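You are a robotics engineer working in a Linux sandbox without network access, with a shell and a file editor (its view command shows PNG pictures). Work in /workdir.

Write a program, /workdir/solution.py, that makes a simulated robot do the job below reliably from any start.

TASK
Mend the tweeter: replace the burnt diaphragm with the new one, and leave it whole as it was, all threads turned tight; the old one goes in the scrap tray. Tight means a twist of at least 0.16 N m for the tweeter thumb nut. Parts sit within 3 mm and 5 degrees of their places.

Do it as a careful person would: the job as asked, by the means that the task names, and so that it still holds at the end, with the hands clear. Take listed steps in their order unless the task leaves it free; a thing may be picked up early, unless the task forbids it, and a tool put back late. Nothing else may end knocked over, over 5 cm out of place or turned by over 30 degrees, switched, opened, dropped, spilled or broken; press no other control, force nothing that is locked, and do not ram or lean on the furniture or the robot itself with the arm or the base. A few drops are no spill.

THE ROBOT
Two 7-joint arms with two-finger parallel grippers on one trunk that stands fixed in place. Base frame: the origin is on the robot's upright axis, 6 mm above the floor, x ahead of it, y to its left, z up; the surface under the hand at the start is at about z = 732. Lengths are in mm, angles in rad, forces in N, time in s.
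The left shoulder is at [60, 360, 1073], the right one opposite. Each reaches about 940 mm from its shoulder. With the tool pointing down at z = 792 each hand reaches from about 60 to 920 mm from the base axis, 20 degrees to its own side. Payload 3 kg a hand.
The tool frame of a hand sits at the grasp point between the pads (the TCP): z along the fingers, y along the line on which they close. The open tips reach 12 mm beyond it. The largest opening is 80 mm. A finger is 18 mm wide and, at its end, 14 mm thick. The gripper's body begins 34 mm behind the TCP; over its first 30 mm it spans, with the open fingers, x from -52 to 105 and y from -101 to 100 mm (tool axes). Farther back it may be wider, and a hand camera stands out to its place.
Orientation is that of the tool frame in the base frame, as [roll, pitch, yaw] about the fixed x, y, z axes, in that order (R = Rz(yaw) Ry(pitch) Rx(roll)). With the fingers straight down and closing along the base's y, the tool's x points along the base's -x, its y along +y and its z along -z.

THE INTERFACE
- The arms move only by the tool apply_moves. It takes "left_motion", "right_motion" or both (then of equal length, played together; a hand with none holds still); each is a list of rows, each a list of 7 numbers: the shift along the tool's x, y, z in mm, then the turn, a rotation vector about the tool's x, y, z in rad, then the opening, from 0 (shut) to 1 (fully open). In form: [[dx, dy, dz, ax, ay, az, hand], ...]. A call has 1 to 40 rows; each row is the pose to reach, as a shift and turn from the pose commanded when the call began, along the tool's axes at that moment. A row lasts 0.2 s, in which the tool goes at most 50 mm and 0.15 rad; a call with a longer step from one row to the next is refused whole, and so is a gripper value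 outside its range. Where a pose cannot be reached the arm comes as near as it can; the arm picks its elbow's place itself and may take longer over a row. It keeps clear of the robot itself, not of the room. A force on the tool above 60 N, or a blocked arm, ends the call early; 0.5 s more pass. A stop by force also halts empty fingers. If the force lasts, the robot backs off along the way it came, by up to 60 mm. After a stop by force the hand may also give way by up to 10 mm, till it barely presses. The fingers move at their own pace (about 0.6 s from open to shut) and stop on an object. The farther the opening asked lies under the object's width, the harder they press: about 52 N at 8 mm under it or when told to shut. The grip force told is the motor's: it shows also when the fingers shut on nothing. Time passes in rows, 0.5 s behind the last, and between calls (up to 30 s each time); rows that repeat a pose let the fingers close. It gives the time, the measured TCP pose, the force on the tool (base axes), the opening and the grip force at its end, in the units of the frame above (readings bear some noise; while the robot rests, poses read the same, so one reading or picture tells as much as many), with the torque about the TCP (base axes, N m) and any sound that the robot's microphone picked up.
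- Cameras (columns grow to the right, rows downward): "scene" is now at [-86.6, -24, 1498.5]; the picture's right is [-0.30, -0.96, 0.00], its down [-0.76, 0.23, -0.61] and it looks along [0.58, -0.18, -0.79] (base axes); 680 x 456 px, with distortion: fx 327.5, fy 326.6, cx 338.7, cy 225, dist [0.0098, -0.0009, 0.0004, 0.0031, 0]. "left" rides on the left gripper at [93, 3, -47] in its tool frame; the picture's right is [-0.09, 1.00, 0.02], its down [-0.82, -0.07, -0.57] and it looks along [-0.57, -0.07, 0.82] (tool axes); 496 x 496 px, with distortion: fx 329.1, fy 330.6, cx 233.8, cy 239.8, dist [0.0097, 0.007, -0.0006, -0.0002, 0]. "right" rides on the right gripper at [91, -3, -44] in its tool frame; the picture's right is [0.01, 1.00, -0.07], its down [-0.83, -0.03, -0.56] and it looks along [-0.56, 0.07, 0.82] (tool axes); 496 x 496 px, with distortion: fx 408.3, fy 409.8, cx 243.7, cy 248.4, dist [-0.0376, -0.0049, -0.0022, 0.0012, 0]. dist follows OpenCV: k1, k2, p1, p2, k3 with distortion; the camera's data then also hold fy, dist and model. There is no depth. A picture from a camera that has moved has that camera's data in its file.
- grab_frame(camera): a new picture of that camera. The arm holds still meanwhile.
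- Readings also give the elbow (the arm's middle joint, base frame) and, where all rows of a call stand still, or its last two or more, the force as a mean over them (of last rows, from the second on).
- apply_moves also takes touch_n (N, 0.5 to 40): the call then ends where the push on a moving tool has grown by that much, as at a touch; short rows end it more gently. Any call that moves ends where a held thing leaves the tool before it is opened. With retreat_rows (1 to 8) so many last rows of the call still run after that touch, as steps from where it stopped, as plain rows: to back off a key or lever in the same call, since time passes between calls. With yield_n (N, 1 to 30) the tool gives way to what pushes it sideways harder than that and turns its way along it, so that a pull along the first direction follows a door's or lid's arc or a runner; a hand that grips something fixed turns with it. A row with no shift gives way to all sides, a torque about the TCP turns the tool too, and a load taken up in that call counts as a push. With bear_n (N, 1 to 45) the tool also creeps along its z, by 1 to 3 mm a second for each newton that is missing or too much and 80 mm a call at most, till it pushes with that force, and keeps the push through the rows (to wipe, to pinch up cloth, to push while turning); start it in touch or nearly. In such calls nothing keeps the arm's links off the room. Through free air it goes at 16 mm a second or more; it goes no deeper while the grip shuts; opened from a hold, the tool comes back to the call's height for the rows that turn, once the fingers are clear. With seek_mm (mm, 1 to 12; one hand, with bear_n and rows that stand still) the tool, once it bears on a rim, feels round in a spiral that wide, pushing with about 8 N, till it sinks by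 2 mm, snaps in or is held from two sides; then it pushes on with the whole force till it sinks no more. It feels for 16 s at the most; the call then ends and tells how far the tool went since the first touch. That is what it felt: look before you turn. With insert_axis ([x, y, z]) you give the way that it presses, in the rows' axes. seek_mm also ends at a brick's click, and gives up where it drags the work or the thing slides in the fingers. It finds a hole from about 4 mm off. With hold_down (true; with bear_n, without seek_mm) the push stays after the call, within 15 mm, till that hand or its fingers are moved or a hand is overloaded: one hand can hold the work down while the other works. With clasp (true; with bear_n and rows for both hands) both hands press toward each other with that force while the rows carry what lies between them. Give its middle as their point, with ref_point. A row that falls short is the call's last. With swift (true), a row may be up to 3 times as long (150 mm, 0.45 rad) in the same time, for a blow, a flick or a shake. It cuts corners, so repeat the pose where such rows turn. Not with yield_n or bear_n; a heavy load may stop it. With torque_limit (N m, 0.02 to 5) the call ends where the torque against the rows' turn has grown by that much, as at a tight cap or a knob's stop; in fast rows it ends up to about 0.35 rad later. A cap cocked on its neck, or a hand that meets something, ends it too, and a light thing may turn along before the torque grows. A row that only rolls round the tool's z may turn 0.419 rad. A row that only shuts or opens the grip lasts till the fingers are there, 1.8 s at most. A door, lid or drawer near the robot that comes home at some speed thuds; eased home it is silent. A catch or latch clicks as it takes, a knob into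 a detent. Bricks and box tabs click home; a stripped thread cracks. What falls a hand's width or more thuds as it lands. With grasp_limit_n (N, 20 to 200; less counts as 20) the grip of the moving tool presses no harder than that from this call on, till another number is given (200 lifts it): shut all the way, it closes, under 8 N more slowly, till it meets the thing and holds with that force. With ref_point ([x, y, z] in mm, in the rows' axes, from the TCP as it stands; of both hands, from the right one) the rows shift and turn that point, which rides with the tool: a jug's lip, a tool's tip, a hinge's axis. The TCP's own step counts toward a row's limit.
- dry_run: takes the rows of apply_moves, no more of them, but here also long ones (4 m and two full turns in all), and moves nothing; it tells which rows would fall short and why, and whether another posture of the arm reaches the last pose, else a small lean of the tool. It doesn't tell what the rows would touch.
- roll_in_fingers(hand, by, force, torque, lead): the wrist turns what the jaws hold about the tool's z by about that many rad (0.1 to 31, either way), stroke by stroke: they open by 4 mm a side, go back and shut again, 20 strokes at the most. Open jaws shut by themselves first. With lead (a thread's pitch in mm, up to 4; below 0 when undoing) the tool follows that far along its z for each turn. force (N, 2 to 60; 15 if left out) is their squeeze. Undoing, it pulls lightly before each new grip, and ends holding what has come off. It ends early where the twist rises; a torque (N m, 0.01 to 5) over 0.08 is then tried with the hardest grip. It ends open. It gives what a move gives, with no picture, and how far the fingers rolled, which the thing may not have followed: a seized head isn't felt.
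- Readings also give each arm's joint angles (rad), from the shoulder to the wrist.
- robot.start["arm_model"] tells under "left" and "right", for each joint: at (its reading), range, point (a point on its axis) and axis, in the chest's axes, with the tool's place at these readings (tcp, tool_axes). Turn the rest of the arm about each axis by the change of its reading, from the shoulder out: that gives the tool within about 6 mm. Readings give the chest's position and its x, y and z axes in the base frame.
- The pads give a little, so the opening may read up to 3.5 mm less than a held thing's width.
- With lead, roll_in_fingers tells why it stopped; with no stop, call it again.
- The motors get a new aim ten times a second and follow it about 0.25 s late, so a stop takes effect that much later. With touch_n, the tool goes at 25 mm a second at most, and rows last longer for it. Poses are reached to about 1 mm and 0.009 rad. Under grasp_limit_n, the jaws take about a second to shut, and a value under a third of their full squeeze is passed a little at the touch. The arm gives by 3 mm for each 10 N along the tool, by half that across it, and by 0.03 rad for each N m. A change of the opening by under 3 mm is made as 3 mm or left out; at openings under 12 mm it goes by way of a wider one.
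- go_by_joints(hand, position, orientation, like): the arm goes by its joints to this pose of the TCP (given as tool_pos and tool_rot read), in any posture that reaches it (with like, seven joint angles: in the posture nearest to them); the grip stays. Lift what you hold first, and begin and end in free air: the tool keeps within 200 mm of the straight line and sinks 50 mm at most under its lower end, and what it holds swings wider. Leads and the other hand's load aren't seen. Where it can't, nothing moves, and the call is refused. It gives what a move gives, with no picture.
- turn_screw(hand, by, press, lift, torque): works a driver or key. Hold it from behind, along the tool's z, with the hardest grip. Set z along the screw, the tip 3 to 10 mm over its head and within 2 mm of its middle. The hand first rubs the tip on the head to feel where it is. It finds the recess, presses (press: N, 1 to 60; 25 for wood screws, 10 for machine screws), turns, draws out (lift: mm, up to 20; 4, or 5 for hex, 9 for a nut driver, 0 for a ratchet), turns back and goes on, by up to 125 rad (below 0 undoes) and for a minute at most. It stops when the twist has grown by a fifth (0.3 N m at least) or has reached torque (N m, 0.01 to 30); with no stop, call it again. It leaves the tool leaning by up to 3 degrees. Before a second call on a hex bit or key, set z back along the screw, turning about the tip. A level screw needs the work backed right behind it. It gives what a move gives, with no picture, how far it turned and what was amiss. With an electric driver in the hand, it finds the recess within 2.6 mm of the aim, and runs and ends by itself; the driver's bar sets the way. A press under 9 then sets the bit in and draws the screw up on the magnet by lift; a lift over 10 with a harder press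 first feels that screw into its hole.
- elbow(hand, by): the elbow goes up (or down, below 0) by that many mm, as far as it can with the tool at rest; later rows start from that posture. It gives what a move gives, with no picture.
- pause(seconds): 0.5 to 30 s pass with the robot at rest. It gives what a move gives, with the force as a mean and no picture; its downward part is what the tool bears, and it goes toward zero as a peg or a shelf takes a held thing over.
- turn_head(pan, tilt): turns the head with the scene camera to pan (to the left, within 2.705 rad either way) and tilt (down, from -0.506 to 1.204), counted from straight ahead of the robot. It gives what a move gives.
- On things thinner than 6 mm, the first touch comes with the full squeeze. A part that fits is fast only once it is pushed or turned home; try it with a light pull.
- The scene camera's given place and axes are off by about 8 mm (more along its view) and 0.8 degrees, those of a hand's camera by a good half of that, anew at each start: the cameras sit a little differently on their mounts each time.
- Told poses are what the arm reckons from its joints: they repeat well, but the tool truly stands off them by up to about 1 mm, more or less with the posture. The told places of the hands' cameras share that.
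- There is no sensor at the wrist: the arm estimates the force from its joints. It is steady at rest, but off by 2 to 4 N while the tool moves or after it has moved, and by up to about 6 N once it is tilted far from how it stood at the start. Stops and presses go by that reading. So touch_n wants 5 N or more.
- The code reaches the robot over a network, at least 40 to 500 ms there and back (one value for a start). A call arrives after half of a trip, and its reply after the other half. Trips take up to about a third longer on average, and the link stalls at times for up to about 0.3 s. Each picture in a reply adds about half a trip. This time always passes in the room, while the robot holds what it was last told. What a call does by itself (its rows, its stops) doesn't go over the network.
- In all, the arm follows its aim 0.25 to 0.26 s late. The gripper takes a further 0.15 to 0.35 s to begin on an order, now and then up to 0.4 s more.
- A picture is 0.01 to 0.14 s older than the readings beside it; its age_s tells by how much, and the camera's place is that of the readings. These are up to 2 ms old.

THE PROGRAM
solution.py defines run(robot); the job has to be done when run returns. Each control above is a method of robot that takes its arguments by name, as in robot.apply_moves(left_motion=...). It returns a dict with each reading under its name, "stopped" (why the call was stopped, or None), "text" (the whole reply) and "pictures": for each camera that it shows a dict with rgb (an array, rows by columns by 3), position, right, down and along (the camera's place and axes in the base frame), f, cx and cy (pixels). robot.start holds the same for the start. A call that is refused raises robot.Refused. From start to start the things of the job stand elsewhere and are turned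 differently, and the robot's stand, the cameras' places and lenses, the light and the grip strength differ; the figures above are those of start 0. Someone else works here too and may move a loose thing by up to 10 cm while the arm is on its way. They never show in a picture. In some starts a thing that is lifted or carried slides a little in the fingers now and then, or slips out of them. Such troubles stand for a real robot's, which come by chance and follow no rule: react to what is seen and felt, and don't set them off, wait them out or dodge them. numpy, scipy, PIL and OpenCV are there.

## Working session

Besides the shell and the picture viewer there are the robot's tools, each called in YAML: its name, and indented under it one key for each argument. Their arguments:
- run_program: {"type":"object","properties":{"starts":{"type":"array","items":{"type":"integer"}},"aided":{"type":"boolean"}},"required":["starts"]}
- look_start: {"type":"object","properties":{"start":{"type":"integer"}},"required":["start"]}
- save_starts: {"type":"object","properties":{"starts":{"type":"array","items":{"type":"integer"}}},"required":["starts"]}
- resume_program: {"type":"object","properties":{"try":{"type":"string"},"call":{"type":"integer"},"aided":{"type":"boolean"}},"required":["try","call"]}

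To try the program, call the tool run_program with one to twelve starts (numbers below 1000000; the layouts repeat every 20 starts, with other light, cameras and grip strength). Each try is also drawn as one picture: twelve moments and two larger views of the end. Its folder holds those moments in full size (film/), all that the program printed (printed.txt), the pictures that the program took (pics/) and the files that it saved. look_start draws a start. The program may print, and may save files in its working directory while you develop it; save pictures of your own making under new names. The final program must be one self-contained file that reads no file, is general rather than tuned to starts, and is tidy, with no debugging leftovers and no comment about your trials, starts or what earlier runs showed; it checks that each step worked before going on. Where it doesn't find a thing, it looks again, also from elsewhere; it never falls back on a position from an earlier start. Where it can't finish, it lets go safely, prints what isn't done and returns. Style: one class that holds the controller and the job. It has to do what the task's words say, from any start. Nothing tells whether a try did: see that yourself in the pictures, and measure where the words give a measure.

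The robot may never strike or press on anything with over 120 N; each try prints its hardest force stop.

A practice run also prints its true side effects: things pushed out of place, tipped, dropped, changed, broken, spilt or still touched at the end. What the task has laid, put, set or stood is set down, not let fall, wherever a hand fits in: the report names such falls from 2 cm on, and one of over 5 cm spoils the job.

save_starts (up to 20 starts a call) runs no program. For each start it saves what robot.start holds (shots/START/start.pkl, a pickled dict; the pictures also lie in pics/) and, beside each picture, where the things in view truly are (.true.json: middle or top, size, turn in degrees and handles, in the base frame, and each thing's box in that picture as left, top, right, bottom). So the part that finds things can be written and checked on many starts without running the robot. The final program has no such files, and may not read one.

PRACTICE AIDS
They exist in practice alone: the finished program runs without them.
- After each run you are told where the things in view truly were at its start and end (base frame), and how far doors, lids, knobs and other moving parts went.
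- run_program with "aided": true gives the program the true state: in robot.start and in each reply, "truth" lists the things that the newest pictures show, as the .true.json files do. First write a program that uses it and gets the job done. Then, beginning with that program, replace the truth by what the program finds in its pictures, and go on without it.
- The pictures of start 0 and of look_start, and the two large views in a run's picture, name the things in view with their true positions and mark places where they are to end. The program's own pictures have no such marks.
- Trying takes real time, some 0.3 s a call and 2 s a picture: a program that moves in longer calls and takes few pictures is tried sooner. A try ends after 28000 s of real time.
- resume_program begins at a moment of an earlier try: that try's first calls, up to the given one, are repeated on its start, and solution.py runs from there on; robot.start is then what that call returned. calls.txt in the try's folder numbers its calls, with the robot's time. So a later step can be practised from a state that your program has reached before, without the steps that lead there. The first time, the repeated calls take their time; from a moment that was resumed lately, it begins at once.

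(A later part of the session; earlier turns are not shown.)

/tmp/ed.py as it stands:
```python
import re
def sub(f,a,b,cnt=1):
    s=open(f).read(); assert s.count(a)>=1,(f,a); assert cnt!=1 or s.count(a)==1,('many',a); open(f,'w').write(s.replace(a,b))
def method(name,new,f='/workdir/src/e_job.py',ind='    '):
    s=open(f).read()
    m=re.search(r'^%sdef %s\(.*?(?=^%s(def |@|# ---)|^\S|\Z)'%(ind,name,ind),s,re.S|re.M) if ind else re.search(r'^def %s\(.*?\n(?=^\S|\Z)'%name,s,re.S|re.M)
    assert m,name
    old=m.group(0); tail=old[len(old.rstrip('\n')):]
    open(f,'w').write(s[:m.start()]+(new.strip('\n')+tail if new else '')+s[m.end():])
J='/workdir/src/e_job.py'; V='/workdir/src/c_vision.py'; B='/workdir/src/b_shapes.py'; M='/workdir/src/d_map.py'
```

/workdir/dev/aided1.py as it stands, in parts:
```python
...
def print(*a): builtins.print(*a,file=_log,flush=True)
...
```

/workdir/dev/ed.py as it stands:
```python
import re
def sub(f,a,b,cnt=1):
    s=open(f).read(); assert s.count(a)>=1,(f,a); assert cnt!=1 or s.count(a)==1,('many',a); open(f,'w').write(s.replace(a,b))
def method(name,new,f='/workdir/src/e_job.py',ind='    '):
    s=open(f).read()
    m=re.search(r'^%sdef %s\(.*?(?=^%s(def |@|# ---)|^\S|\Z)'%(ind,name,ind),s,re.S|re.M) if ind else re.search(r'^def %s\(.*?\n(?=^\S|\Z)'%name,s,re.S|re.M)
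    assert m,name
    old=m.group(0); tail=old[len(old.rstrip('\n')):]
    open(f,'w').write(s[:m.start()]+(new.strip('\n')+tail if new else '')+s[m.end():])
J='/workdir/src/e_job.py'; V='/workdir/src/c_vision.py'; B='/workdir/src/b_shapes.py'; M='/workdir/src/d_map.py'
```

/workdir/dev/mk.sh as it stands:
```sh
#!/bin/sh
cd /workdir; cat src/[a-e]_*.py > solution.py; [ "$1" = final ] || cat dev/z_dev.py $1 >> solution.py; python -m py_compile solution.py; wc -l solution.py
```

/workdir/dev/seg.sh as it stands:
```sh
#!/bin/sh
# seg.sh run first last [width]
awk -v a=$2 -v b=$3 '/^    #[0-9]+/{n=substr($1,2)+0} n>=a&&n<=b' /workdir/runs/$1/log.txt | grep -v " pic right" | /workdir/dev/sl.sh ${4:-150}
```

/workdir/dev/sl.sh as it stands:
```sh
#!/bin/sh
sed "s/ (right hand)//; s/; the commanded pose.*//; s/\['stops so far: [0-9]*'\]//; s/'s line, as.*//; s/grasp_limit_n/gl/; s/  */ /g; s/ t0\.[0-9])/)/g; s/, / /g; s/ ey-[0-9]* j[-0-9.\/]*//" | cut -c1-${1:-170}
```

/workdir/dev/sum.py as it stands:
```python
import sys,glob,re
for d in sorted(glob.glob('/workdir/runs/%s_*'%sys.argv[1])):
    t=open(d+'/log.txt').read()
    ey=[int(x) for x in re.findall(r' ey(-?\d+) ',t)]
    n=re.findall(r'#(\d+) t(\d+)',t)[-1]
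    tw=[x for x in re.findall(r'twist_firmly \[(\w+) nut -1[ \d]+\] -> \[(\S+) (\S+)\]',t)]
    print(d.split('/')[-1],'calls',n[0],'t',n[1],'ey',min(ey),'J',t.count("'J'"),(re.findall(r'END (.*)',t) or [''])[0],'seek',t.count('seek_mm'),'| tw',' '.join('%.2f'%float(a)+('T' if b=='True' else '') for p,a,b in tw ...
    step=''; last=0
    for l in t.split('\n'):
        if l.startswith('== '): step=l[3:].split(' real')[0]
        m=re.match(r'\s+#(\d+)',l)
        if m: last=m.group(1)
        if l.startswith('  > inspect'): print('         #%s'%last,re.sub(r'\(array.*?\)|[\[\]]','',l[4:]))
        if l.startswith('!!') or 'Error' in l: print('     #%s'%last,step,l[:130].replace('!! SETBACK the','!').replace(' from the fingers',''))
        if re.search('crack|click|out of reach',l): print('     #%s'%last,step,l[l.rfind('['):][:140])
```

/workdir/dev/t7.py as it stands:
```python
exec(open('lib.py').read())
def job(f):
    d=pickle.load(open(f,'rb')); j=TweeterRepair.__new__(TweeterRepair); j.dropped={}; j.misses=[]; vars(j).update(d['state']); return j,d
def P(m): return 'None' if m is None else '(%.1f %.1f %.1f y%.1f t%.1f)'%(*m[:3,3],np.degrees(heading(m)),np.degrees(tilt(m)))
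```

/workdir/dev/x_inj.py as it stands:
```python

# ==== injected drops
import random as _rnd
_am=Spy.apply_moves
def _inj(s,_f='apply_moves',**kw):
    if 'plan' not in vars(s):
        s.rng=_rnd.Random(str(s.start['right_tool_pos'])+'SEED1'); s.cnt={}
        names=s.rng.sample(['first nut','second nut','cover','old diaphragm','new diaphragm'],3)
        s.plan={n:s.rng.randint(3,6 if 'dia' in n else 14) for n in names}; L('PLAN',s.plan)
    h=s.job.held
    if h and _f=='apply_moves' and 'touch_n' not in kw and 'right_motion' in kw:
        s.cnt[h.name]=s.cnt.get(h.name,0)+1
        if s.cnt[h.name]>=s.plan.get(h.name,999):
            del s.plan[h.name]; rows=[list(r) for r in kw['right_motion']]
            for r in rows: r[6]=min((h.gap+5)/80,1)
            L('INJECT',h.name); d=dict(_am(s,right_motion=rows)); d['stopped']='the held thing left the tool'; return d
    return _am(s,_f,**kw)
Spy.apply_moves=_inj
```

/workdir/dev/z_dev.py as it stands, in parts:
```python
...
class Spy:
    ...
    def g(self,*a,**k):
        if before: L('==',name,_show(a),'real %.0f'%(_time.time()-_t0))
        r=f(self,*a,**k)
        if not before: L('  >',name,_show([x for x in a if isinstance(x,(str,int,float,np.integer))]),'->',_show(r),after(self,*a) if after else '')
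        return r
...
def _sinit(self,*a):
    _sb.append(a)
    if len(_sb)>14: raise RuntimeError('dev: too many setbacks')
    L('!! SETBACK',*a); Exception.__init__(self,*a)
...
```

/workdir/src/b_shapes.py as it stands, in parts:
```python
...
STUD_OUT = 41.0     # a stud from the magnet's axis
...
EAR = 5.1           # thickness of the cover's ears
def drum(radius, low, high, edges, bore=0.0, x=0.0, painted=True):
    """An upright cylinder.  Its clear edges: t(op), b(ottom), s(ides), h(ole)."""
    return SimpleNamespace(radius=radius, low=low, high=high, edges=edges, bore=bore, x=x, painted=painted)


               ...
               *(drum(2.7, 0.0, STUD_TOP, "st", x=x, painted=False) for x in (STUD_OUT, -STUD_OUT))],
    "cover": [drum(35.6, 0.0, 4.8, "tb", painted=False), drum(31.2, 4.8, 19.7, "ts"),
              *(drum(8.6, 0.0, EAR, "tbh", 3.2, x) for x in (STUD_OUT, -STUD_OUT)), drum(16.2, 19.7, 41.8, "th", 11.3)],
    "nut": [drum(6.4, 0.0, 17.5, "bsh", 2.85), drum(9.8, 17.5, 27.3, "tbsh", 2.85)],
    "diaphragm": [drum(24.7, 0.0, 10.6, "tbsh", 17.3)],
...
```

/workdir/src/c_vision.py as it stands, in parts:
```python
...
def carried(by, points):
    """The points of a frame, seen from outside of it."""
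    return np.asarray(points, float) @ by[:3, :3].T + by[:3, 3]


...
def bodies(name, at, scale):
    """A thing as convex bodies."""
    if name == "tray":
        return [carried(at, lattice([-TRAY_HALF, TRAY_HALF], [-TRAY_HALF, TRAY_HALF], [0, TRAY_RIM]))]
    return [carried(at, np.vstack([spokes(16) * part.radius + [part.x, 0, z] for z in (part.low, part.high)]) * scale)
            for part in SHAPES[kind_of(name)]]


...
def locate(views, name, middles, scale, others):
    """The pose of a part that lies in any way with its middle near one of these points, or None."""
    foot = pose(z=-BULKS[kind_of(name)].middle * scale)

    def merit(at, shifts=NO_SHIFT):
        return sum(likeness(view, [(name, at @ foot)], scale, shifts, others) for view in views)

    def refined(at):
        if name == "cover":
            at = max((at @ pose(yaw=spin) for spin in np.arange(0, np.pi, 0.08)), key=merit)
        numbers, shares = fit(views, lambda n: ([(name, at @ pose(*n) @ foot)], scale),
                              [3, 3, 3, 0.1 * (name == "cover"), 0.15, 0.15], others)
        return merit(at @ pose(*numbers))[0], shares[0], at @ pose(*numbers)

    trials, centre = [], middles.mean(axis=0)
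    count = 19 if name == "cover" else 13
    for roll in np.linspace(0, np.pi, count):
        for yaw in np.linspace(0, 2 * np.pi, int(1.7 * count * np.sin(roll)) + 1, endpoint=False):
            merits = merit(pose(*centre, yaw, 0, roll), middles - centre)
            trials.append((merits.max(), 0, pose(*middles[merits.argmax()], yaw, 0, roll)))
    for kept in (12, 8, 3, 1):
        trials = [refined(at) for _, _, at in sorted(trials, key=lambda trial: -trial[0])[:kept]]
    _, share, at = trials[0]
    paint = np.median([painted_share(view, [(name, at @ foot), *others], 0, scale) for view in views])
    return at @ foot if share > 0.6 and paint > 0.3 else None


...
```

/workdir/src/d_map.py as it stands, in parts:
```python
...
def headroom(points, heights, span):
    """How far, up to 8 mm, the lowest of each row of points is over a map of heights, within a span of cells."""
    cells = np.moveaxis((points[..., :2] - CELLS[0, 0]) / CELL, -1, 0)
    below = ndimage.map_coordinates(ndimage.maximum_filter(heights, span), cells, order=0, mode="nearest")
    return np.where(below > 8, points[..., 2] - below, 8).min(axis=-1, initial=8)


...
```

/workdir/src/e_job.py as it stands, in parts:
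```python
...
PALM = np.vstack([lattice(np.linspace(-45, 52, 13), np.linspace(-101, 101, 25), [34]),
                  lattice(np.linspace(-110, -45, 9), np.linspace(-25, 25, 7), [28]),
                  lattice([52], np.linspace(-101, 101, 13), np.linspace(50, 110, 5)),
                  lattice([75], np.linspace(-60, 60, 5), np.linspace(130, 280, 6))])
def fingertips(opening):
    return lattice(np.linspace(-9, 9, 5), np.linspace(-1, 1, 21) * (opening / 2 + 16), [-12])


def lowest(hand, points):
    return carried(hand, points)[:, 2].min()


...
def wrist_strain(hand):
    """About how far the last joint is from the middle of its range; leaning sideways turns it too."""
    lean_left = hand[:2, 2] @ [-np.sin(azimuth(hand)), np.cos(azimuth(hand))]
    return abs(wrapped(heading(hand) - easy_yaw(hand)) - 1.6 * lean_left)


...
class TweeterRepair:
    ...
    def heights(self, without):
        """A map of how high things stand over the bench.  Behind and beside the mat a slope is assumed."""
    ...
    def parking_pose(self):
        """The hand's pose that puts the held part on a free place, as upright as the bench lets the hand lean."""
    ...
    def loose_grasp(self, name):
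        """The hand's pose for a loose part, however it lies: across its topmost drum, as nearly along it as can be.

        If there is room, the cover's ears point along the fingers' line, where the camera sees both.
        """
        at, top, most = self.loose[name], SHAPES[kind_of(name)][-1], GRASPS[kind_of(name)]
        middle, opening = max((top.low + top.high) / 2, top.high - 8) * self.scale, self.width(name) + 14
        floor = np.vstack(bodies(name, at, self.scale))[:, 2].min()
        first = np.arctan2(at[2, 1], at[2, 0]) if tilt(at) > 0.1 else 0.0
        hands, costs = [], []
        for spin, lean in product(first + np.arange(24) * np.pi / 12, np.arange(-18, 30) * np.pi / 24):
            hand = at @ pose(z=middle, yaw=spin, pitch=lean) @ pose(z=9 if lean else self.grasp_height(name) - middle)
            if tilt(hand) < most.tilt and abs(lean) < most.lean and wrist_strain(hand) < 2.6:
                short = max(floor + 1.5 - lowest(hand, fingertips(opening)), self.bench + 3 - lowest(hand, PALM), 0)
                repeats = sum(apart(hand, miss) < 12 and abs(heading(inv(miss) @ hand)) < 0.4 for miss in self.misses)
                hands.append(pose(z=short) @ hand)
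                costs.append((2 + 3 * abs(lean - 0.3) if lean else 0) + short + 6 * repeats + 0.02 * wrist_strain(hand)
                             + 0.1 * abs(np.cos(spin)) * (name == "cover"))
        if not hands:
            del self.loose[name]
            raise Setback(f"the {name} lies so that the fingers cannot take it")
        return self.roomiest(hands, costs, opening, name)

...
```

```bash
cd /workdir/dev && cat > /tmp/e6.py <<'E'
exec(open('/workdir/dev/ed.py').read())
sub(B,'''    "cover": [drum(35.6, 0.0, 4.8, "tb", painted=False), drum(31.2, 4.8, 19.7, "ts"),
              *(drum(8.6, 0.0, EAR, "tbh", 3.2, x) for x in (STUD_OUT, -STUD_OUT)), drum(16.2, 19.7, 41.8, "th", 11.3)],
''','''    "cover": [drum(35.6, 0.0, 4.8, "tb"), *(drum(8.6, 0.0, EAR, "tbh", 3.2, x) for x in (STUD_OUT, -STUD_OUT)),
              drum(31.2, 4.8, 19.7, "ts"), drum(16.2, 19.7, 41.8, "th", 11.3, painted=False)],
''')
sub(V,'''    count = 19 if name == "cover" else 13
    for roll in np.linspace(0, np.pi, count):
        for yaw in np.linspace(0, 2 * np.pi, int(1.7 * count * np.sin(roll)) + 1, endpoint=False):
''','''    for roll in np.linspace(0, np.pi, 13):
        for yaw in np.linspace(0, 2 * np.pi, int(22 * np.sin(roll)) + 1, endpoint=False):
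''')
E
python /tmp/e6.py; time python t11.py . 019 020 018
```

```text
019_start61 82 first nut old (614.9 -13.4 783.3 y0.0 t0.6) new (614.9 -13.4 783.3 y-119.9 t0.6) true [615.0, -13.0] 0 4s
019_start61 165 second nut old (533.0 16.6 783.7 y119.9 t0.8) new (533.0 16.6 783.7 y60.1 t0.8) true [533.0, 17.0] 0 4s
019_start61 195 second nut old (455.5 -39.1 738.3 y-120.0 t0.3) new (455.4 -39.1 738.3 y-179.6 t0.3) true [456.0, -39.0] 0 4s
019_start61 268 old diaphragm old (579.9 -15.5 775.7 y-180.0 t0.4) new (579.9 -15.5 775.7 y180.0 t0.4) true [580.0, -15.0] 0 4s
019_start65 132 second nut old (547.5 -167.0 790.7 y-163.6 t0.5) new (547.3 -167.0 790.7 y-60.3 t0.7) true [548.0, -167.0] 0 4s
019_start65 160 second nut old (502.1 21.7 753.4 y82.2 t85.5) new (502.1 21.6 753.5 y168.8 t85.9) true [505.0, 35.0] 90 4s
019_start65 195 second nut old (516.9 17.1 750.8 y147.2 t77.8) new (516.9 17.2 750.8 y-118.3 t77.9) true [505.0, 24.0] 78 4s
019_start65 227 second nut old (433.3 -276.4 751.3 y46.8 t80.0) new (433.4 -276.4 751.2 y128.0 t79.8) true [444.0, -268.0] 78 4s
019_start65 266 second nut old (516.6 15.1 750.5 y146.8 t77.5) new (516.5 15.1 750.4 y-124.1 t77.1) true [505.0, 23.0] 78 4s
019_start65 312 second nut old (501.1 17.7 745.0 y-33.1 t1.0) new (501.1 17.5 745.0 y0.1 t0.6) true [501.0, 17.0] 0 4s
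019_start65 403 new diaphragm old (515.0 -232.8 745.4 y-120.0 t0.9) new (515.0 -232.8 745.4 y120.1 t0.9) true [515.0, -233.0] 0 4s
019_start65 427 new diaphragm old (511.4 -232.4 745.5 y0.0 t1.0) new (511.5 -232.4 745.5 y60.3 t1.0) true [512.0, -232.0] 0 4s
019_start65 508 cover old (567.7 -129.6 778.5 y-118.0 t0.2) new (567.7 -129.6 778.4 y-118.0 t0.2) true [568.0, -130.0] 0 14s
019_start66 144 cover old None new None true [627.0, -149.0] 125 15s
019_start66 162 cover old (606.9 -145.4 784.4 y113.9 t124.7) new (606.9 -145.4 784.4 y-66.1 t124.7) true [627.0, -149.0] 125 14s
019_start66 193 cover old (607.1 -145.3 784.2 y113.5 t124.6) new (607.0 -145.3 784.2 y-66.4 t124.6) true [627.0, -149.0] 124 15s
019_start66 221 cover old (606.7 -145.5 784.3 y113.6 t124.6) new (606.7 -145.5 784.3 y-66.4 t124.6) true [626.0, -149.0] 124 14s
019_start66 250 cover old (606.3 -145.2 784.5 y113.7 t124.6) new (606.3 -145.2 784.5 y-66.3 t124.6) true [626.0, -149.0] 124 14s
019_start67 193 new diaphragm old (522.8 -144.3 778.9 y120.0 t0.4) new (522.8 -144.3 778.9 y120.1 t0.4) true [522.0, -145.0] 0 4s
019_start67 220 new diaphragm old (523.5 -144.5 778.8 y-60.0 t0.3) new (523.5 -144.5 778.8 y179.9 t0.2) true [524.0, -145.0] 0 3s
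019_start67 463 second nut old (695.2 -152.0 744.6 y-180.0 t0.4) new (695.2 -152.0 744.5 y-180.0 t0.4) true [695.0, -152.0] 0 3s
019_start66 277 cover old (605.8 -145.5 784.4 y114.1 t124.6) new (605.8 -145.5 784.3 y-65.9 t124.6) true [626.0, -149.0] 124 14s
019_start73 80 first nut old (554.0 -242.6 732.9 y-65.5 t1.3) new (553.7 -243.3 733.0 y-60.0 t0.6) true [553.0, -243.0] 0 3s
019_start73 199 second nut old (502.0 -184.5 733.0 y-33.3 t0.2) new (502.1 -184.5 732.9 y-0.0 t0.4) true [502.0, -184.0] 0 3s
019_start73 287 old diaphragm old (539.4 -65.9 767.0 y60.0 t0.5) new (539.4 -65.9 767.0 y180.0 t0.5) true [539.0, -65.0] 0 4s
019_start73 241 cover old (539.6 -65.4 766.6 y86.7 t0.1) new (539.6 -65.3 766.6 y86.7 t0.1) true [540.0, -65.0] 0 14s
019_start75 237 new diaphragm old (628.2 -409.8 731.3 y120.0 t0.7) new (628.2 -409.8 731.3 y-60.0 t0.7) true [629.0, -410.0] 0 4s
019_start75 150 cover old (618.6 -152.5 730.9 y150.1 t0.4) new (618.6 -152.5 730.9 y-30.0 t0.4) true [619.0, -153.0] 0 15s
019_start75 414 second nut old (583.4 -277.7 731.0 y-65.3 t3.8) new (583.9 -280.1 730.8 y-0.5 t0.9) true [584.0, -280.0] 0 3s
019_start78 166 old diaphragm old (668.5 -125.0 763.0 y-90.0 t41.5) new (668.5 -125.0 763.0 y147.1 t41.5) true [669.0, -122.0] 139 4s
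019_start78 205 old diaphragm old (552.1 -264.0 749.9 y-60.0 t1.0) new (552.1 -264.0 749.9 y-120.3 t1.0) true [552.0, -264.0] 180 4s
019_start78 256 new diaphragm old (526.2 -186.4 760.5 y-98.2 t35.1) new (526.2 -186.4 760.5 y-19.5 t35.1) true [525.0, -190.0] 35 4s
019_start78 479 second nut old (650.4 -101.7 745.9 y-120.0 t0.7) new (650.4 -102.2 745.8 y179.5 t0.5) true [635.0, -63.0] 0 4s
019_start78 516 second nut old (729.2 -136.3 745.9 y0.0 t0.7) new (729.3 -136.4 745.8 y-32.3 t0.7) true [729.0, -136.0] 0 4s
019_start79 167 old diaphragm old (522.7 -25.9 745.6 y-60.0 t1.8) new (522.7 -25.9 745.5 y-60.4 t1.7) true [523.0, -25.0] 0 4s
019_start79 195 old diaphragm old (510.1 -52.9 744.8 y60.0 t1.3) new (510.1 -52.9 744.8 y60.3 t1.3) true [510.0, -53.0] 0 4s
020_start73 167 old diaphragm old (708.8 -195.5 740.8 y-60.0 t1.0) new (708.8 -195.5 740.8 y-60.1 t1.1) true [709.0, -195.0] 180 4s
020_start73 195 old diaphragm old (711.6 -195.6 741.4 y-0.0 t1.2) new (711.6 -195.6 741.4 y180.0 t1.2) true [712.0, -195.0] 180 4s
020_start73 220 old diaphragm old (712.9 -194.5 740.8 y60.0 t0.9) new (712.9 -194.5 740.8 y-120.2 t0.9) true [713.0, -195.0] 180 5s
019_start79 273 cover old (678.4 61.3 784.1 y53.3 t12.5) new (678.4 61.3 784.1 y-126.7 t12.4) true [682.0, 58.0] 12 15s
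real	2m12.094s
user	4m20.898s
sys	0m0.694s
```

```bash
cd /workdir/dev && sed -i 's/if len(_sb)>14:/if len(_sb)>14 or sum("nowhere" in x[0] for x in _sb)>1:/' z_dev.py && ./mk.sh dev/x_res.py && cat > /tmp/v.py <<'E'
exec(open('t7.py').read())
j,d=job('../runs/019_start66/x_166.pkl'); j.misses=[]
t=time.time(); g=j.loose_grasp('cover'); print(P(g),time.time()-t, P(inv(g)@j.loose['cover']), lowest(g,PALM)-j.bench, lowest(g,fingertips(50))-j.bench, g[:3,0],g[:3,2])
print([carried(inv(g),b).max(0) for b in bodies('cover',j.loose['cover'],j.scale)])
j.held=SimpleNamespace(name='cover',pose=inv(g)@j.loose.pop('cover')); h=j.parking_pose(); print(P(h),P(h@j.held.pose),lowest(h,PALM)-j.bench, np.vstack(bodies('cover',h@j.held.pose,j.scale))[:,2].min()-j.bench)
E
python /tmp/v.py
```

```text
1426 solution.py
(643.9 -152.8 784.2 y168.8 t34.7) 0.056345462799072266 (31.1 0.0 -21.3 y-90.0 t90.0) 3.0 27.64907706576082 [-0.81  0.16  0.57] [ 0.56 -0.11  0.82]
[array([31.13, 41.55, 20.24]), array([ 31.13, -20.26, -48.64]), array([31.13, 40.33, 26.11]), array([25.5 , 36.41, 15.11]), array([ 8.02, 18.91, -2.4 ])]
(493.9 -64.0 795.5 y141.8 t68.8) (500.6 -69.3 758.7 y2.8 t21.2) 17.77253718423924 0.0
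```

```bash
cd /workdir/dev && cat > /tmp/e7.py <<'E'
exec(open('/workdir/dev/ed.py').read())
sub(J,'''                costs.append((2 + 3 * abs(lean - 0.3) if lean else 0) + short + 6 * repeats + 0.02 * wrist_strain(hand)
                             + 0.1 * abs(np.cos(spin)) * (name == "cover"))
''','''                costs.append((2 + 3 * abs(lean - 0.3) if lean else 0) + short ** 2 / 2 + 6 * repeats
                             + 0.02 * wrist_strain(hand) + 0.1 * abs(np.cos(spin)) * (name == "cover"))
''')
E
python /tmp/e7.py; cat >> /tmp/v.py <<'E'
j.loose['cover']=g@j.held.pose
pts=carried(g,np.vstack([PALM,fingertips(52)]))-[0,0,j.bench]; H=j.heights('cover'); print([headroom(pts,H,s) for s in (1,5,9)]); print(pts[np.argmin([headroom(p[None],H,1) for p in pts])])
E
python /tmp/v.py
```

```text
(644.2 -150.5 769.0 y-11.2 t37.4) 0.053998470306396484 (-39.7 0.0 -9.0 y90.0 t90.0) 3.3058993887030965 4.040537619839029 [ 0.81 -0.16 -0.57] [0.59 0.15 0.79]
[array([-34.03,  41.26,  32.26]), array([-33.68,  48.9 , -27.3 ]), array([-33.68, -28.97,  29.23]), array([-16.54,  36.16,  27.16]), array([ 9.39, 18.77,  9.77])]
(759.5 -104.6 805.5 y-2.4 t40.1) (734.9 -103.6 773.1 y62.5 t49.9) 14.539899069138642 0.0
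[np.float64(-8.343878737081582), np.float64(-11.024329044665706), np.float64(-13.704779352249716)]
[ 644.22 -157.76   13.66]
```

```bash
cd /workdir/dev && ./mk.sh dev/x_res.py
```

```text
1426 solution.py
```

resume_program:
  try: "019_start66"
  call: 162
  aided: true

```text
start 66: the program ran to its end; ended at 987 s after 383 calls; force stops 0; side effects: hd scrap was pushed out of place; picture: runs/022_start66/film.png
truly, at the start (base frame, mm): horn tweeter magnet middle [600.0, 12.0, 771.0], turned -26.0 degrees; throat cover middle [600.0, 12.0, 804.0], turned -26.0 degrees; new diaphragm middle [518.0, -257.0, 749.0], turned 51.0 degrees; tweeter thumb nut middle [556.0, 33.0, 803.0], turned 169.0 degrees; tweeter thumb nut middle [644.0, -9.0, 803.0], turned -100.0 degrees; burnt diaphragm middle [600.0, 12.0, 788.0], turned -26.0 degrees; scrap top [638.0, -224.0, 745.0], turned 121.0 degrees; scrap tray middle [638.0, -224.0, 752.0], turned 121.0 degrees; yellow plug middle [586.0, 156.0, 747.0], turned -134.0 degrees; yellow patch lead middle [525.0, 244.0, 744.0]; yellow plug middle [615.0, 235.0, 747.0], turned -124.0 degrees; green patch lead middle [534.0, 307.0, 746.0]; level meter middle [715.0, 208.0, 765.0], turned -60.0 degrees; green plug middle [620.0, 318.0, 747.0], turned -47.0 degrees; leaflet middle [930.0, -181.0, 875.0], turned -93.0 degrees; green plug middle [594.0, 397.0, 747.0], turned -45.0 degrees
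truly, at the end (base frame, mm): horn tweeter magnet middle [601.0, 11.0, 771.0], turned -25.0 degrees; throat cover middle [601.0, 12.0, 804.0], turned 154.0 degrees; new diaphragm middle [601.0, 12.0, 788.0], turned 146.0 degrees; tweeter thumb nut middle [557.0, 32.0, 802.0], turned 175.0 degrees; tweeter thumb nut middle [644.0, -9.0, 802.0], turned -113.0 degrees; burnt diaphragm middle [661.0, -309.0, 753.0], turned -119.0 degrees; scrap top [661.0, -310.0, 745.0], turned 106.0 degrees; yellow plug middle [586.0, 156.0, 747.0], turned -134.0 degrees; level meter middle [715.0, 208.0, 765.0], turned -60.0 degrees; yellow plug middle [615.0, 235.0, 747.0], turned -124.0 degrees; yellow patch lead middle [525.0, 244.0, 744.0]; green patch lead middle [534.0, 307.0, 746.0]; green plug middle [620.0, 318.0, 747.0], turned -47.0 degrees; orange plug middle [578.0, 414.0, 748.0], turned -57.0 degrees; green plug middle [594.0, 397.0, 747.0], turned -45.0 degrees; scrap tray middle [661.0, -310.0, 752.0], turned 106.0 degrees
The tweeter is mended.
```

```bash
cd /workdir/dev && sed -i "s/tw=\[x for x in re.findall.*/tw=re.findall(r'twist_firmly \\\\[(\\\\w+) nut -1[ \\\\d]+\\\\] -> .twist:(\\\\S+) dragge:(\\\\w+)',t)/" sum.py && python sum.py 022; ./seg.sh 022_start66 172 275 130; python walk.py 022
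```

```text
022_start66 calls 545 t 987 ey -341 J 5 real 942 cpu 72 seek 0 | tw 0.02 0.04 0.04 0.04 0.39 0.33 0.22 0.01 0.06 0.02 0.35 0.44 0.35
         #196 inspect cover -> True , '(729.6 -112.3 741.2 y53.0 t0.2)')
 > see_loose [cover] -> (607.0 -145.0 784.4 y113.8 t124.7) 
 #173 t361 12 {'touch_n': 8} (644.4 -150.7 767.8 y-11.4 t37.5) F [2.6 1.3 0.2] Mz 0.14 g 51.7 0.0 
 #174 t363 2 {'gl': 45} (644.8 -150.2 768.2 y-11.3 t37.7) F [3.0 1.0 0.2] Mz 0.13 g 36.7 44.7 
 TRUE cov[627 -149 697 y-66 t124]
 #176 t366 10 (644.3 -150.3 792.5 y-11.3 t37.6) F [2.0 1.5 -0.5] Mz 0.0 g 36.7 45.3 
 TRUE cov[626 -149 721 y-66 t124] nut[572 -137 741 y-167 t0] [504 -152 741 y-93 t0]
 #177 t368 5 (644.4 -151.0 891.5 y-11.4 t37.6) F [2.6 1.9 -1.1] Mz -0.03 g 36.7 44.6 
 TRUE cov[626 -150 820 y-66 t124]
 > lift [cover] -> None {name:cover gap:36.700 scale:1.175 pose:(-40.4 0.0 -9.1 y89.7 t89.7)}
== park [] real 15
 #178 t369 5 (716.6 -121.3 891.7 y-5.5 t14.4) F [2.1 0.4 -1.0] Mz -0.15 g 36.7 44.9 
 TRUE cov[699 -120 813 y-85 t103]
 #179 t371 3 (759.6 -104.4 891.9 y-2.3) F [1.4 0.0 -0.1] Mz -0.1 g 36.7 45.0 
 TRUE cov[744 -103 814 y-93 t89]
 > see_held [] -> None {name:cover gap:36.700 scale:1.175 pose:(-40.4 0.0 -9.1 y89.7 t89.7)}
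== set_down [(760.0 -104.7 806.0 y-2.4 t40.1)] real 19
 #181 t373 5 (760.5 -104.3 891.9 y-2.7 t33.2) F [1.3 -0.6 0.7] Mz -0.1 g 36.7 45.1 
 TRUE cov[752 -104 806 y-114 t56]
 #182 t374 1 (760.5 -105.4 891.3 y-2.7 t40.1) F [1.7 -0.9 -1.1] Mz -0.13 g 36.7 44.8 
 TRUE cov[754 -105 807 y-118 t49]
 #183 t375 3 (759.7 -103.4 851.7 y-2.2 t40.1) F [0.3 -1.8 -0.6] Mz -0.04 g 36.7 45.5 
 TRUE cov[753 -103 767 y-118 t49]
 #184 t378 13 {'touch_n': 8} (760.1 -105.2 813.5 y-2.2 t40.0) F [0.5 -1.4 -0.3] Mz -0.05 g 36.7 45.1 
 TRUE cov[754 -105 729 y-118 t49]
 #185 t382 23 {'touch_n': 8} (760.2 -104.6 805.5 y-2.2 t40.0) F [0.5 -1.7 1.6] Mz -0.1 g 36.7 44.8 stopped in row 20 TOUCH's li ["
 TRUE cov[754 -104 720 y-118 t49]
 > feel_down [8] -> -0.462 
 #186 t384 2 (760.2 -104.6 805.5 y-2.2 t40.0) F [0.4 -1.6 1.6] Mz -0.11 g 45.7 0.1 
 TRUE cov[730 -112 741 y-127 t0]
 #187 t385 5 (759.2 -105.4 904.7 y-2.2 t40.0) F [1.3 -0.2 1.4] Mz -0.28 g 45.7 0.0 
 #188 t387 5 (727.3 -101.7 941.5 y-7.2 t6.5) F [2.7 0.1 1.8] Mz -0.14 g 79.7 0.1 
 #189 t388 1 (721.8 -101.8 948.5 y-8.1) F [2.0 1.0 1.8] Mz -0.11 g 79.7 0.1 
 #191 t390 5 (725.5 -109.8 949.8 y30.4) F [2.1 0.4 1.4] Mz -0.06 g 79.7 0.1 
 #192 t391 4 (728.4 -116.6 950.0 y60.8) F [1.7 0.7 1.3] Mz -0.15 g 79.7 0.2 
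 #194 t393 5 (738.1 -116.0 950.0 y99.2) F [2.3 0.7 0.5] Mz -0.05 g 79.7 0.2 
 #195 t394 4 (746.0 -116.2 949.8 y129.8) F [1.7 0.9 0.8] Mz -0.01 g 79.7 0.0 
 > inspect [cover] -> True (array([ 734.98 -103.6 ]) '(729.6 -112.3 741.2 y53.0)')
== reach [cover] real 52
 #197 t410 2 (729.1 -112.4 904.4 y143.0) F [1.4 1.1 1.8] Mz -0.05 g 79.7 0.1 
 > see_loose [cover] -> (729.8 -112.1 741.2 y53.1) 
 #199 t411 1 (729.4 -111.0 904.7 y142.8) F [2.0 0.6 1.5] Mz -0.05 g 51.7 0.0 
 #200 t413 5 (730.1 -111.9 818.8 y143.4) F [1.2 1.7 0.9] Mz 0.06 g 51.7 0.0 
 > see_loose [cover] -> (729.7 -112.5 741.2 y53.2) 
 #202 t416 13 {'touch_n': 8} (729.9 -112.0 783.2 y142.9) F [1.3 0.0 0.7] Mz 0.02 g 51.7 0.1 
 #203 t418 2 {'gl': 45} (729.9 -112.1 783.0 y142.9) F [1.3 0.2 0.6] Mz 0.05 g 37.6 45.2 
 #205 t421 10 (730.2 -112.1 807.1 y142.9) F [1.4 0.2 -2.0] Mz -0.15 g 37.6 45.7 
 TRUE cov[730 -112 764 y-127 t0]
 #206 t423 5 (729.8 -112.6 891.0 y142.8) F [2.1 -0.2 -1.1] Mz -0.15 g 37.6 44.8 
 TRUE cov[730 -113 849 y-127 t0]
 > lift [cover] -> None {name:cover gap:37.600 scale:1.177 pose:(0.2 -0.0 -42.0 y-89.7)}
== park [] real 69
 #207 t424 5 (736.9 -108.9 891.6 y105.9) F [1.8 -0.1 -1.9] Mz -0.02 g 37.6 44.4 
 TRUE cov[737 -109 849 y-164 t0]
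 #208 t426 5 (743.0 -104.2 892.4 y68.3) F [1.8 0.1 -1.2] Mz -0.12 g 37.6 44.8 
 TRUE cov[743 -104 850 y158 t1]
 #209 t427 1 (744.1 -104.4 891.6 y60.8) F [1.6 0.8 -1.1] Mz 0.06 g 37.6 45.4 
 TRUE cov[744 -104 849 y151 t0]
 TRUE cov[744 -103 849 y151 t0]
 > see_held [] -> None {name:cover gap:37.600 scale:1.177 pose:(1.1 0.4 -42.3 y-89.8)}
== set_down [(743.1 -105.6 784.0 y60.6 t1.1)] real 74
 #211 t428 1 (742.5 -104.8 892.1 y60.8) F [1.6 1.0 -1.9] Mz -0.03 g 37.6 45.0 
 TRUE cov[743 -104 848 y151 t1]
 #212 t429 4 (743.9 -105.7 828.7 y60.3 t1.3) F [2.1 0.0 -1.3] Mz -0.12 g 37.6 44.4 
 TRUE cov[744 -105 785 y150 t1]
 #213 t432 13 {'touch_n': 8} (742.9 -105.4 792.3 y60.8 t1.3) F [2.3 -1.2 -0.9] Mz -0.03 g 37.6 45.4 
 TRUE cov[743 -105 749 y151 t1]
 #214 t437 24 {'touch_n': 8} (743.1 -106.0 783.8 y60.7) F [1.2 -1.1 1.5] Mz -0.06 g 37.6 44.8 stopped in row 20 TOUCH's li ["stopp
 TRUE cov[743 -106 741 y151 t1]
 > feel_down [8] -> -0.217 
 #215 t438 2 (742.9 -106.0 783.6 y60.7) F [1.1 -0.9 0.2] Mz -0.06 g 46.6 0.1 
 TRUE cov[743 -106 741 y151 t0]
 #216 t440 5 (742.1 -106.2 868.9 y60.7) F [2.5 0.2 -0.4] Mz -0.25 g 46.6 0.0 
 #217 t441 2 (742.8 -106.4 903.6 y60.7) F [1.7 0.4 0.1] Mz -0.08 g 46.6 0.0 
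 > see_loose [cover] -> (742.9 -105.9 741.8 y-29.2) 
== scrap [old diaphragm] real 85
== take [old diaphragm] real 85
== reach [old diaphragm] real 85
 #219 t443 5 (683.5 -57.5 905.9 y99.9) F [2.1 0.1 0.2] Mz -0.04 g 46.6 0.1 
 #220 t445 5 (623.8 -7.6 904.9 y138.9) F [1.7 -0.1 1.4] Mz -0.08 g 46.6 0.2 
 #221 t446 0 {'J': 1} (622.8 -7.3 904.9 y138.7) F [2.1 -0.1 0.2] Mz -0.07 g 46.6 0.1 
 #222 t447 2 (599.9 11.7 904.8 y154.5) F [2.0 -0.2 2.0] Mz 0.01 g 46.6 0.0 
 > tw (599.5 11.7 779.6 y-25.5) 0.95 old(-0.2 0.2 0.0)0.99
 #224 t449 1 (599.8 11.8 904.6 y154.4) F [1.8 -0.1 2.0] Mz -0.02 g 71.6 0.2 
 #225 t450 4 (599.3 11.2 833.0 y154.4) F [2.2 0.7 1.3] Mz -0.12 g 71.6 0.1 
 > tw (599.5 11.5 779.6 y-25.6) 0.85 old(-0.0 0.1 0.0)0.97
 #227 t453 13 {'touch_n': 8} (599.3 11.8 797.5 y154.7) F [0.7 -0.1 1.8] Mz 0.0 g 71.6 0.0 
 #228 t455 2 {'gl': 25} (599.3 11.7 797.5 y154.7) F [0.6 -0.2 1.8] Mz -0.03 g 57.4 21.4 
 #230 t457 3 (599.2 11.7 803.2 y154.7) F [1.5 -0.2 1.2] Mz -0.12 g 57.4 21.7 
 TRUE old[599 12 785 y-25 t0]
 #231 t458 2 (599.7 11.7 830.5 y154.7) F [1.5 -0.2 -0.2] Mz -0.14 g 57.4 22.5 
 TRUE old[600 12 813 y-25 t0]
 > lift [old diaphragm] -> None {name:old diaphragm gap:57.400 scale:1.183 pose:(-0.0 0.1 -18.1 y179.8)}
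 #232 t460 5 (618.6 -107.2 815.1 y115.6) F [1.8 1.0 0.3] Mz -0.1 g 57.4 21.7 
 TRUE old[619 -107 797 y-65 t0]
 #233 t461 5 (637.5 -224.5 798.6 y76.3) F [1.2 1.9 0.7] Mz -0.13 g 57.4 21.7 
 TRUE old[637 -225 781 y-104 t0]
 > see_held [] -> None {name:old diaphragm gap:57.400 scale:1.183 pose:(-0.0 0.1 -18.1 y179.8)}
 > see_loose [tray] -> (660.0 -312.0 741.6 y16.0) 
 #235 t463 4 (659.2 -313.1 797.1 y60.8) F [2.0 0.1 1.0] Mz -0.2 g 57.4 22.2 
 TRUE old[659 -313 779 y-119 t0]
 > see_held [] -> None {name:old diaphragm gap:57.400 scale:1.183 pose:(-0.0 0.1 -18.1 y179.8)}
 > see_loose [tray] -> (660.0 -308.0 741.6 y16.0) 
== set_down [(660.1 -308.0 763.6 y61.0)] real 103
 #237 t464 1 (660.2 -307.6 798.6 y60.9) F [1.5 0.0 0.7] Mz -0.15 g 57.4 21.2 
 TRUE old[660 -308 780 y-119 t0]
 #238 t465 1 (660.0 -307.6 798.4 y60.9) F [1.5 0.0 0.7] Mz -0.13 g 57.4 22.0 
 #239 t468 9 {'touch_n': 8} (660.6 -307.6 771.0 y61.4) F [1.6 0.1 0.2] Mz 0.01 g 57.4 21.6 
 TRUE old[661 -308 753 y-119 t0]
 #240 t472 22 {'touch_n': 8} (660.9 -308.4 762.7 y60.9) F [2.4 0.3 1.6] Mz -0.12 g 57.4 21.7 stopped in row 18 TOUCH's li ["stoppe
 TRUE old[661 -309 745 y-119 t0]
 > feel_down [8] -> -0.914 
 #241 t473 2 (660.9 -308.5 762.7 y60.9) F [2.3 0.4 1.1] Mz -0.12 g 66.4 0.0 
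 #242 t475 5 (660.6 -309.4 851.3 y60.9) F [1.8 -0.3 0.9] Mz -0.09 g 66.4 0.1 
 #243 t476 3 (660.4 -309.7 904.6 y60.8) F [1.7 0.4 0.1] Mz -0.13 g 66.4 0.0 
 > see_loose [old diaphragm] -> (660.5 -309.0 745.6 y-119.2) 
 > see_loose [tray] -> (660.0 -312.0 741.6 y16.0) 
== put_on [new diaphragm] real 114
== take [new diaphragm] real 114
== reach [new diaphragm] real 114
 #246 t478 5 (542.1 -265.6 905.2 y60.4) F [1.3 -0.2 0.2] Mz -0.01 g 66.4 0.1 
 #247 t480 0 {'J': 1} (542.3 -265.4 904.7 y60.3) F [1.5 0.4 1.1] Mz -0.08 g 66.4 0.1 
 #248 t480 1 (517.8 -256.7 904.4 y60.2) F [0.8 -0.7 -0.2] Mz -0.2 g 66.4 0.2 
 > see_loose [new diaphragm] -> (518.3 -257.1 741.6 y0.0) 
 #250 t482 1 (518.9 -257.9 904.5 y59.9) F [0.3 0.5 1.0] Mz -0.15 g 72.4 0.1 
 #251 t484 5 (518.3 -256.6 814.1 y59.9) F [2.8 0.3 1.7] Mz -0.08 g 72.4 0.2 
 #252 t484 1 (518.6 -255.9 795.2 y59.9) F [1.4 0.0 1.5] Mz -0.14 g 72.4 0.0 
 > see_loose [new diaphragm] -> (518.1 -257.4 741.6 y0.0) 
 #254 t488 13 {'touch_n': 8} (518.7 -257.0 760.5 y60.0) F [1.5 -0.1 1.1] Mz 0.05 g 72.4 0.1 
 #255 t490 2 {'gl': 25} (517.9 -256.8 760.5 y60.0) F [1.4 -0.3 5.3] Mz 0.0 g 56.5 22.2 
 #257 t491 3 (518.4 -257.0 765.5 y60.0) F [2.2 -0.3 0.3] Mz -0.21 g 56.5 22.7 
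 TRUE new[518 -257 746 y51 t0]
 #258 t493 5 (517.6 -257.2 850.3 y60.0) F [0.9 0.3 0.4] Mz -0.1 g 56.5 22.5 
 TRUE new[517 -257 831 y51 t0]
 #259 t493 1 (518.6 -257.1 868.1 y60.0) F [1.2 0.0 0.8] Mz -0.16 g 56.5 22.2 
 TRUE new[519 -257 848 y51 t0]
 > lift [new diaphragm] -> None {name:new diaphragm gap:56.500 scale:1.176 pose:(0.0 0.2 -19.4 y-60.0)}
 #260 t495 5 (552.0 -145.3 868.5 y99.3) F [0.7 -1.8 0.8] Mz -0.26 g 56.5 21.8 
 TRUE new[552 -145 849 y91 t0]
 #261 t496 0 {'J': 1} (552.5 -144.8 868.4 y99.2) F [0.9 -0.8 0.2] Mz -0.14 g 56.5 22.0 
 #262 t498 5 (585.5 -32.9 868.2 y138.5) F [2.5 0.2 0.8] Mz -0.09 g 56.5 22.2 
 TRUE new[585 -33 848 y130 t0]
 #263 t499 2 (599.4 11.5 867.8 y154.2) F [3.3 0.6 0.6] Mz -0.11 g 56.5 22.2 
 TRUE new[599 12 848 y146 t0]
 > see_held [] -> None {name:new diaphragm gap:56.500 scale:1.176 pose:(0.9 -0.5 -19.5 y-60.0)}
 > tw (599.6 12.3 779.6 y-25.5) 0.90
 #265 t500 1 (600.3 11.2 867.9 y154.8) F [2.7 0.9 0.0] Mz -0.01 g 56.5 22.7 
 TRUE new[600 11 848 y146 t0]
 #266 t501 3 (599.7 11.9 818.9 y154.8) F [2.1 0.6 0.2] Mz -0.09 g 56.5 21.8 
 TRUE new[600 12 799 y146 t0]
 TRUE new[600 12 798 y146 t0]
 > see_held [] -> None {name:new diaphragm gap:56.500 scale:1.176 pose:(-0.4 0.2 -19.8 y-60.0)}
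 > tw (599.7 11.5 779.6 y-25.7) 0.84
 #268 t503 5 {'touch_n': 8} (599.6 12.7 805.2 y154.3) F [2.0 1.4 -0.3] Mz -0.02 g 56.5 22.1 
 TRUE new[600 13 785 y146 t0]
 #269 t507 17 {'touch_n': 8} (599.7 12.5 799.2 y154.3) F [2.2 1.0 0.1] Mz 0.03 g 56.5 21.6 stopped in row 15 TOUCH's li ["stopped 
 TRUE new[600 13 780 y146 t0]
 > feel_down [6] -> -0.197 
 #270 t508 2 (599.6 12.5 799.2 y154.3) F [2.5 1.4 -0.1] Mz 0.04 g 65.5 0.1 
 TRUE new[600 12 780 y146 t0]
 #271 t510 5 (599.0 12.8 887.3 y154.3) F [1.4 0.0 0.4] Mz -0.26 g 65.5 0.1 
 #272 t510 1 (599.2 12.7 904.3 y154.3) F [1.8 -0.1 -0.1] Mz -0.1 g 65.5 0.0 
 #273 t511 1 (600.3 12.9 904.5 y154.3) F [2.0 0.2 0.3] Mz -0.12 g 65.5 0.1 
 > tw (599.6 11.6 779.6 y-25.5) 0.97 new(-0.5 0.6 0.0)0.97
 > sits_well [new diaphragm] -> True 
== put_on [cover] real 143
== take [cover] real 143
== reach [cover] real 143
 #275 t513 5 (659.7 -36.9 904.5 y115.4) F [1.3 -0.2 -0.2] Mz -0.1 g 65.5 0.0 
022_start66 x4.6 y4.6 F-3 w0 | x-5.1 y-4.2 F-2 w1 |
```

```bash
cd /workdir/dev && for d in ../runs/01[34]_* ../runs/019*; do echo $(basename $d) $(grep -o "cov\[[^]]*\]" $d/log.txt | sed -n '1p;$p' | awk '{print $4}') $(grep -c "inspect \[cover" $d/log.txt); done | column -c 160;  ./seg.sh 022_start66 330 350 130
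```

```text
 > tw (599.5 12.3 779.6 y-25.4) 0.95 cov(0.1 0.5 0.0)0.91 fir(0.0 -0.0 4.5)0.97
 > watch_nut [first nut] -> 0.002 RISE 4.50
 #331 t611 2 (642.6 -9.0 823.5 y109.0) F [2.6 1.3 1.6] Mz -0.13 g 31.7 0.1 
 #332 t622 30 {'gl': 20} (643.3 -8.1 823.3 y108.4) F [1.8 0.7 -0.1] Mz -0.27 g 22.7 17.5 
 TRUE mag[599 12 741 y-25 t0] cov[600 13 780 y155 t0] nut[572 -137 741 y-167 t0] [643 -8 789 y-58 t0]
 > tw (599.7 12.2 779.6 y-25.2) 0.97 cov(0.1 0.5 0.0)0.85 fir(0.0 -0.0 3.6)0.97
 > watch_nut [first nut] -> 0.003 RISE 3.62
 #334 t624 2 (643.3 -8.1 823.2 y108.6) F [1.3 0.3 -0.1] Mz -0.24 g 31.7 0.0 
 TRUE nut[572 -137 741 y-167 t0] [643 -8 789 y-57 t0]
 #335 t635 30 {'gl': 20} (643.5 -8.3 821.7 y108.8) F [1.8 1.5 0.9] Mz -0.14 g 22.7 18.0 
 TRUE mag[600 12 741 y-25 t0] nut[572 -137 741 y-167 t0] [643 -8 789 y33 t0]
 > tw (599.5 12.1 779.6 y-25.2) 0.97 cov(0.1 0.4 0.0)0.87 fir(-0.0 -0.0 2.8)1.00
 > watch_nut [first nut] -> -0.000 RISE 2.81
 #337 t638 2 (643.3 -8.2 822.4 y108.8) F [1.9 0.9 1.1] Mz -0.13 g 31.7 0.1 
 #338 t649 30 {'gl': 20} (643.2 -8.0 820.7 y108.5) F [4.4 3.9 1.4] Mz -0.03 g 22.7 17.5 
 TRUE nut[572 -137 741 y-167 t0] [643 -8 788 y123 t0]
 > tw (599.8 12.2 779.6 y-25.3) 0.95 cov(0.1 0.4 0.0)0.89 fir(-0.0 -0.0 2.0)0.99
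 > watch_nut [first nut] -> -0.000 RISE 2.01
 #340 t651 2 (643.4 -8.4 821.8 y109.0) F [2.5 1.1 1.3] Mz -0.04 g 31.7 0.0 
 #341 t658 20 {'gl': 20} (643.7 -8.2 820.0 y108.3) F [4.0 0.1 1.2] Mz -0.2 g 22.7 17.3 
 TRUE nut[572 -137 741 y-167 t0] [643 -8 787 y-58 t0]
 > tw (599.6 12.0 779.6 y-25.3) 0.98 cov(0.1 0.4 0.0)0.87 fir(-0.0 -0.0 1.5)0.97
 > watch_nut [first nut] -> -0.001 RISE 1.49
 #343 t660 2 (642.6 -8.0 820.0 y109.0) F [1.8 0.2 1.6] Mz -0.16 g 31.7 0.0 
 TRUE nut[572 -137 741 y-167 t0] [643 -8 787 y-57 t0]
 #344 t663 6 {'gl': 45} (643.4 -8.7 820.5 y-159.6) F [0.8 1.0 1.3] Mz 0.02 g 22.3 44.4 
 TRUE cov[600 13 780 y154 t0] new[600 13 780 y146 t0] nut[572 -137 741 y-167 t0] [643 -9 787 y-57 t0]
 #345 t664 3 (643.6 -8.7 820.2 y-159.7) F [-6.9 -4.5 20.1] Mz -0.01 g 22.5 45.0 
 TRUE nut[572 -137 741 y-167 t0] [643 -9 787 y-56 t0]
 #346 t666 5 (643.7 -8.7 819.7 y-174.8) F [-3.5 -4.2 20.6] Mz -0.14 g 22.3 44.5 
 TRUE nut[572 -137 741 y-167 t0] [644 -9 787 y-71 t0]
 > tw (599.9 12.2 779.6 y-25.8) 1.00 cov(0.0 0.5 0.0)0.90 fir(0.0 -0.0 1.3)1.00
 > watch_nut [first nut] -> -0.008 RISE 1.34
 #348 t668 5 (643.7 -8.7 819.6 y170.0) F [-2.8 -1.8 19.6] Mz -0.11 g 22.3 44.8 
 TRUE nut[572 -137 741 y-167 t0] [644 -9 787 y-86 t0]
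 > tw (600.2 12.1 779.6 y-25.7) 0.98 cov(0.0 0.5 0.0)0.92 fir(0.0 -0.0 1.2)0.97
 > watch_nut [first nut] -> 0.002 RISE 1.17
 #350 t670 5 (643.8 -8.7 819.6 y154.6) F [-5.3 -3.8 17.6] Mz -0.14 g 22.3 45.2 
 TRUE nut[572 -137 741 y-167 t0] [644 -9 787 y-101 t0]bash: column: command not found
```

```bash
cd /workdir/dev && for d in ../runs/01[34]_* ../runs/019*; do echo -n "$(basename $d | cut -c2-3,10-) $(grep -o "cov\[[^]]*\]" $d/log.txt | sed -n '1p;$p' | awk '{printf $4}') $(grep -c "inspect \[cover" $d/log.txt) | "; done
```

```text
1360 y-132y-131 0 | 1362 y-41y-41 0 | 1363 y-106y-105 0 | 1367 y-123y-122 0 | 1369 y-84y-85 0 | 1370 y-113y-115 0 | 1371 y-107y-106 0 | 1372 y-67y-67 0 | 1373 y-107y-106 0 | 1374 y-116y-117 0 | 1376 y-130y-134 0 | 1377 y-74y-75 0 | 1460 y-132y-132 0 | 1461 y-21y-48 0 | 1464 y-163y-164 0 | 1465 y-122y-133 0 | 1467 y-123y-144 0 | 1468 y-72y-72 0 | 1471 y-107y-107 0 | 1473 y-107y-105 0 | 1961 y-21y-21 0 | 1965 y-122y-121 1 | 1966 y-26y-66 6 | 1967 y-123y-122 0 | 1973 y-107y-106 1 | 1975 y-138y-138 1 | 1978 y-81y-82 0 | 1979 y-122y58 1 | 
```

```bash
cd /workdir/dev && sed -i 's/SEED1/SEED2/' x_inj.py && ./mk.sh dev/x_inj.py
```

```text
1433 solution.py
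```

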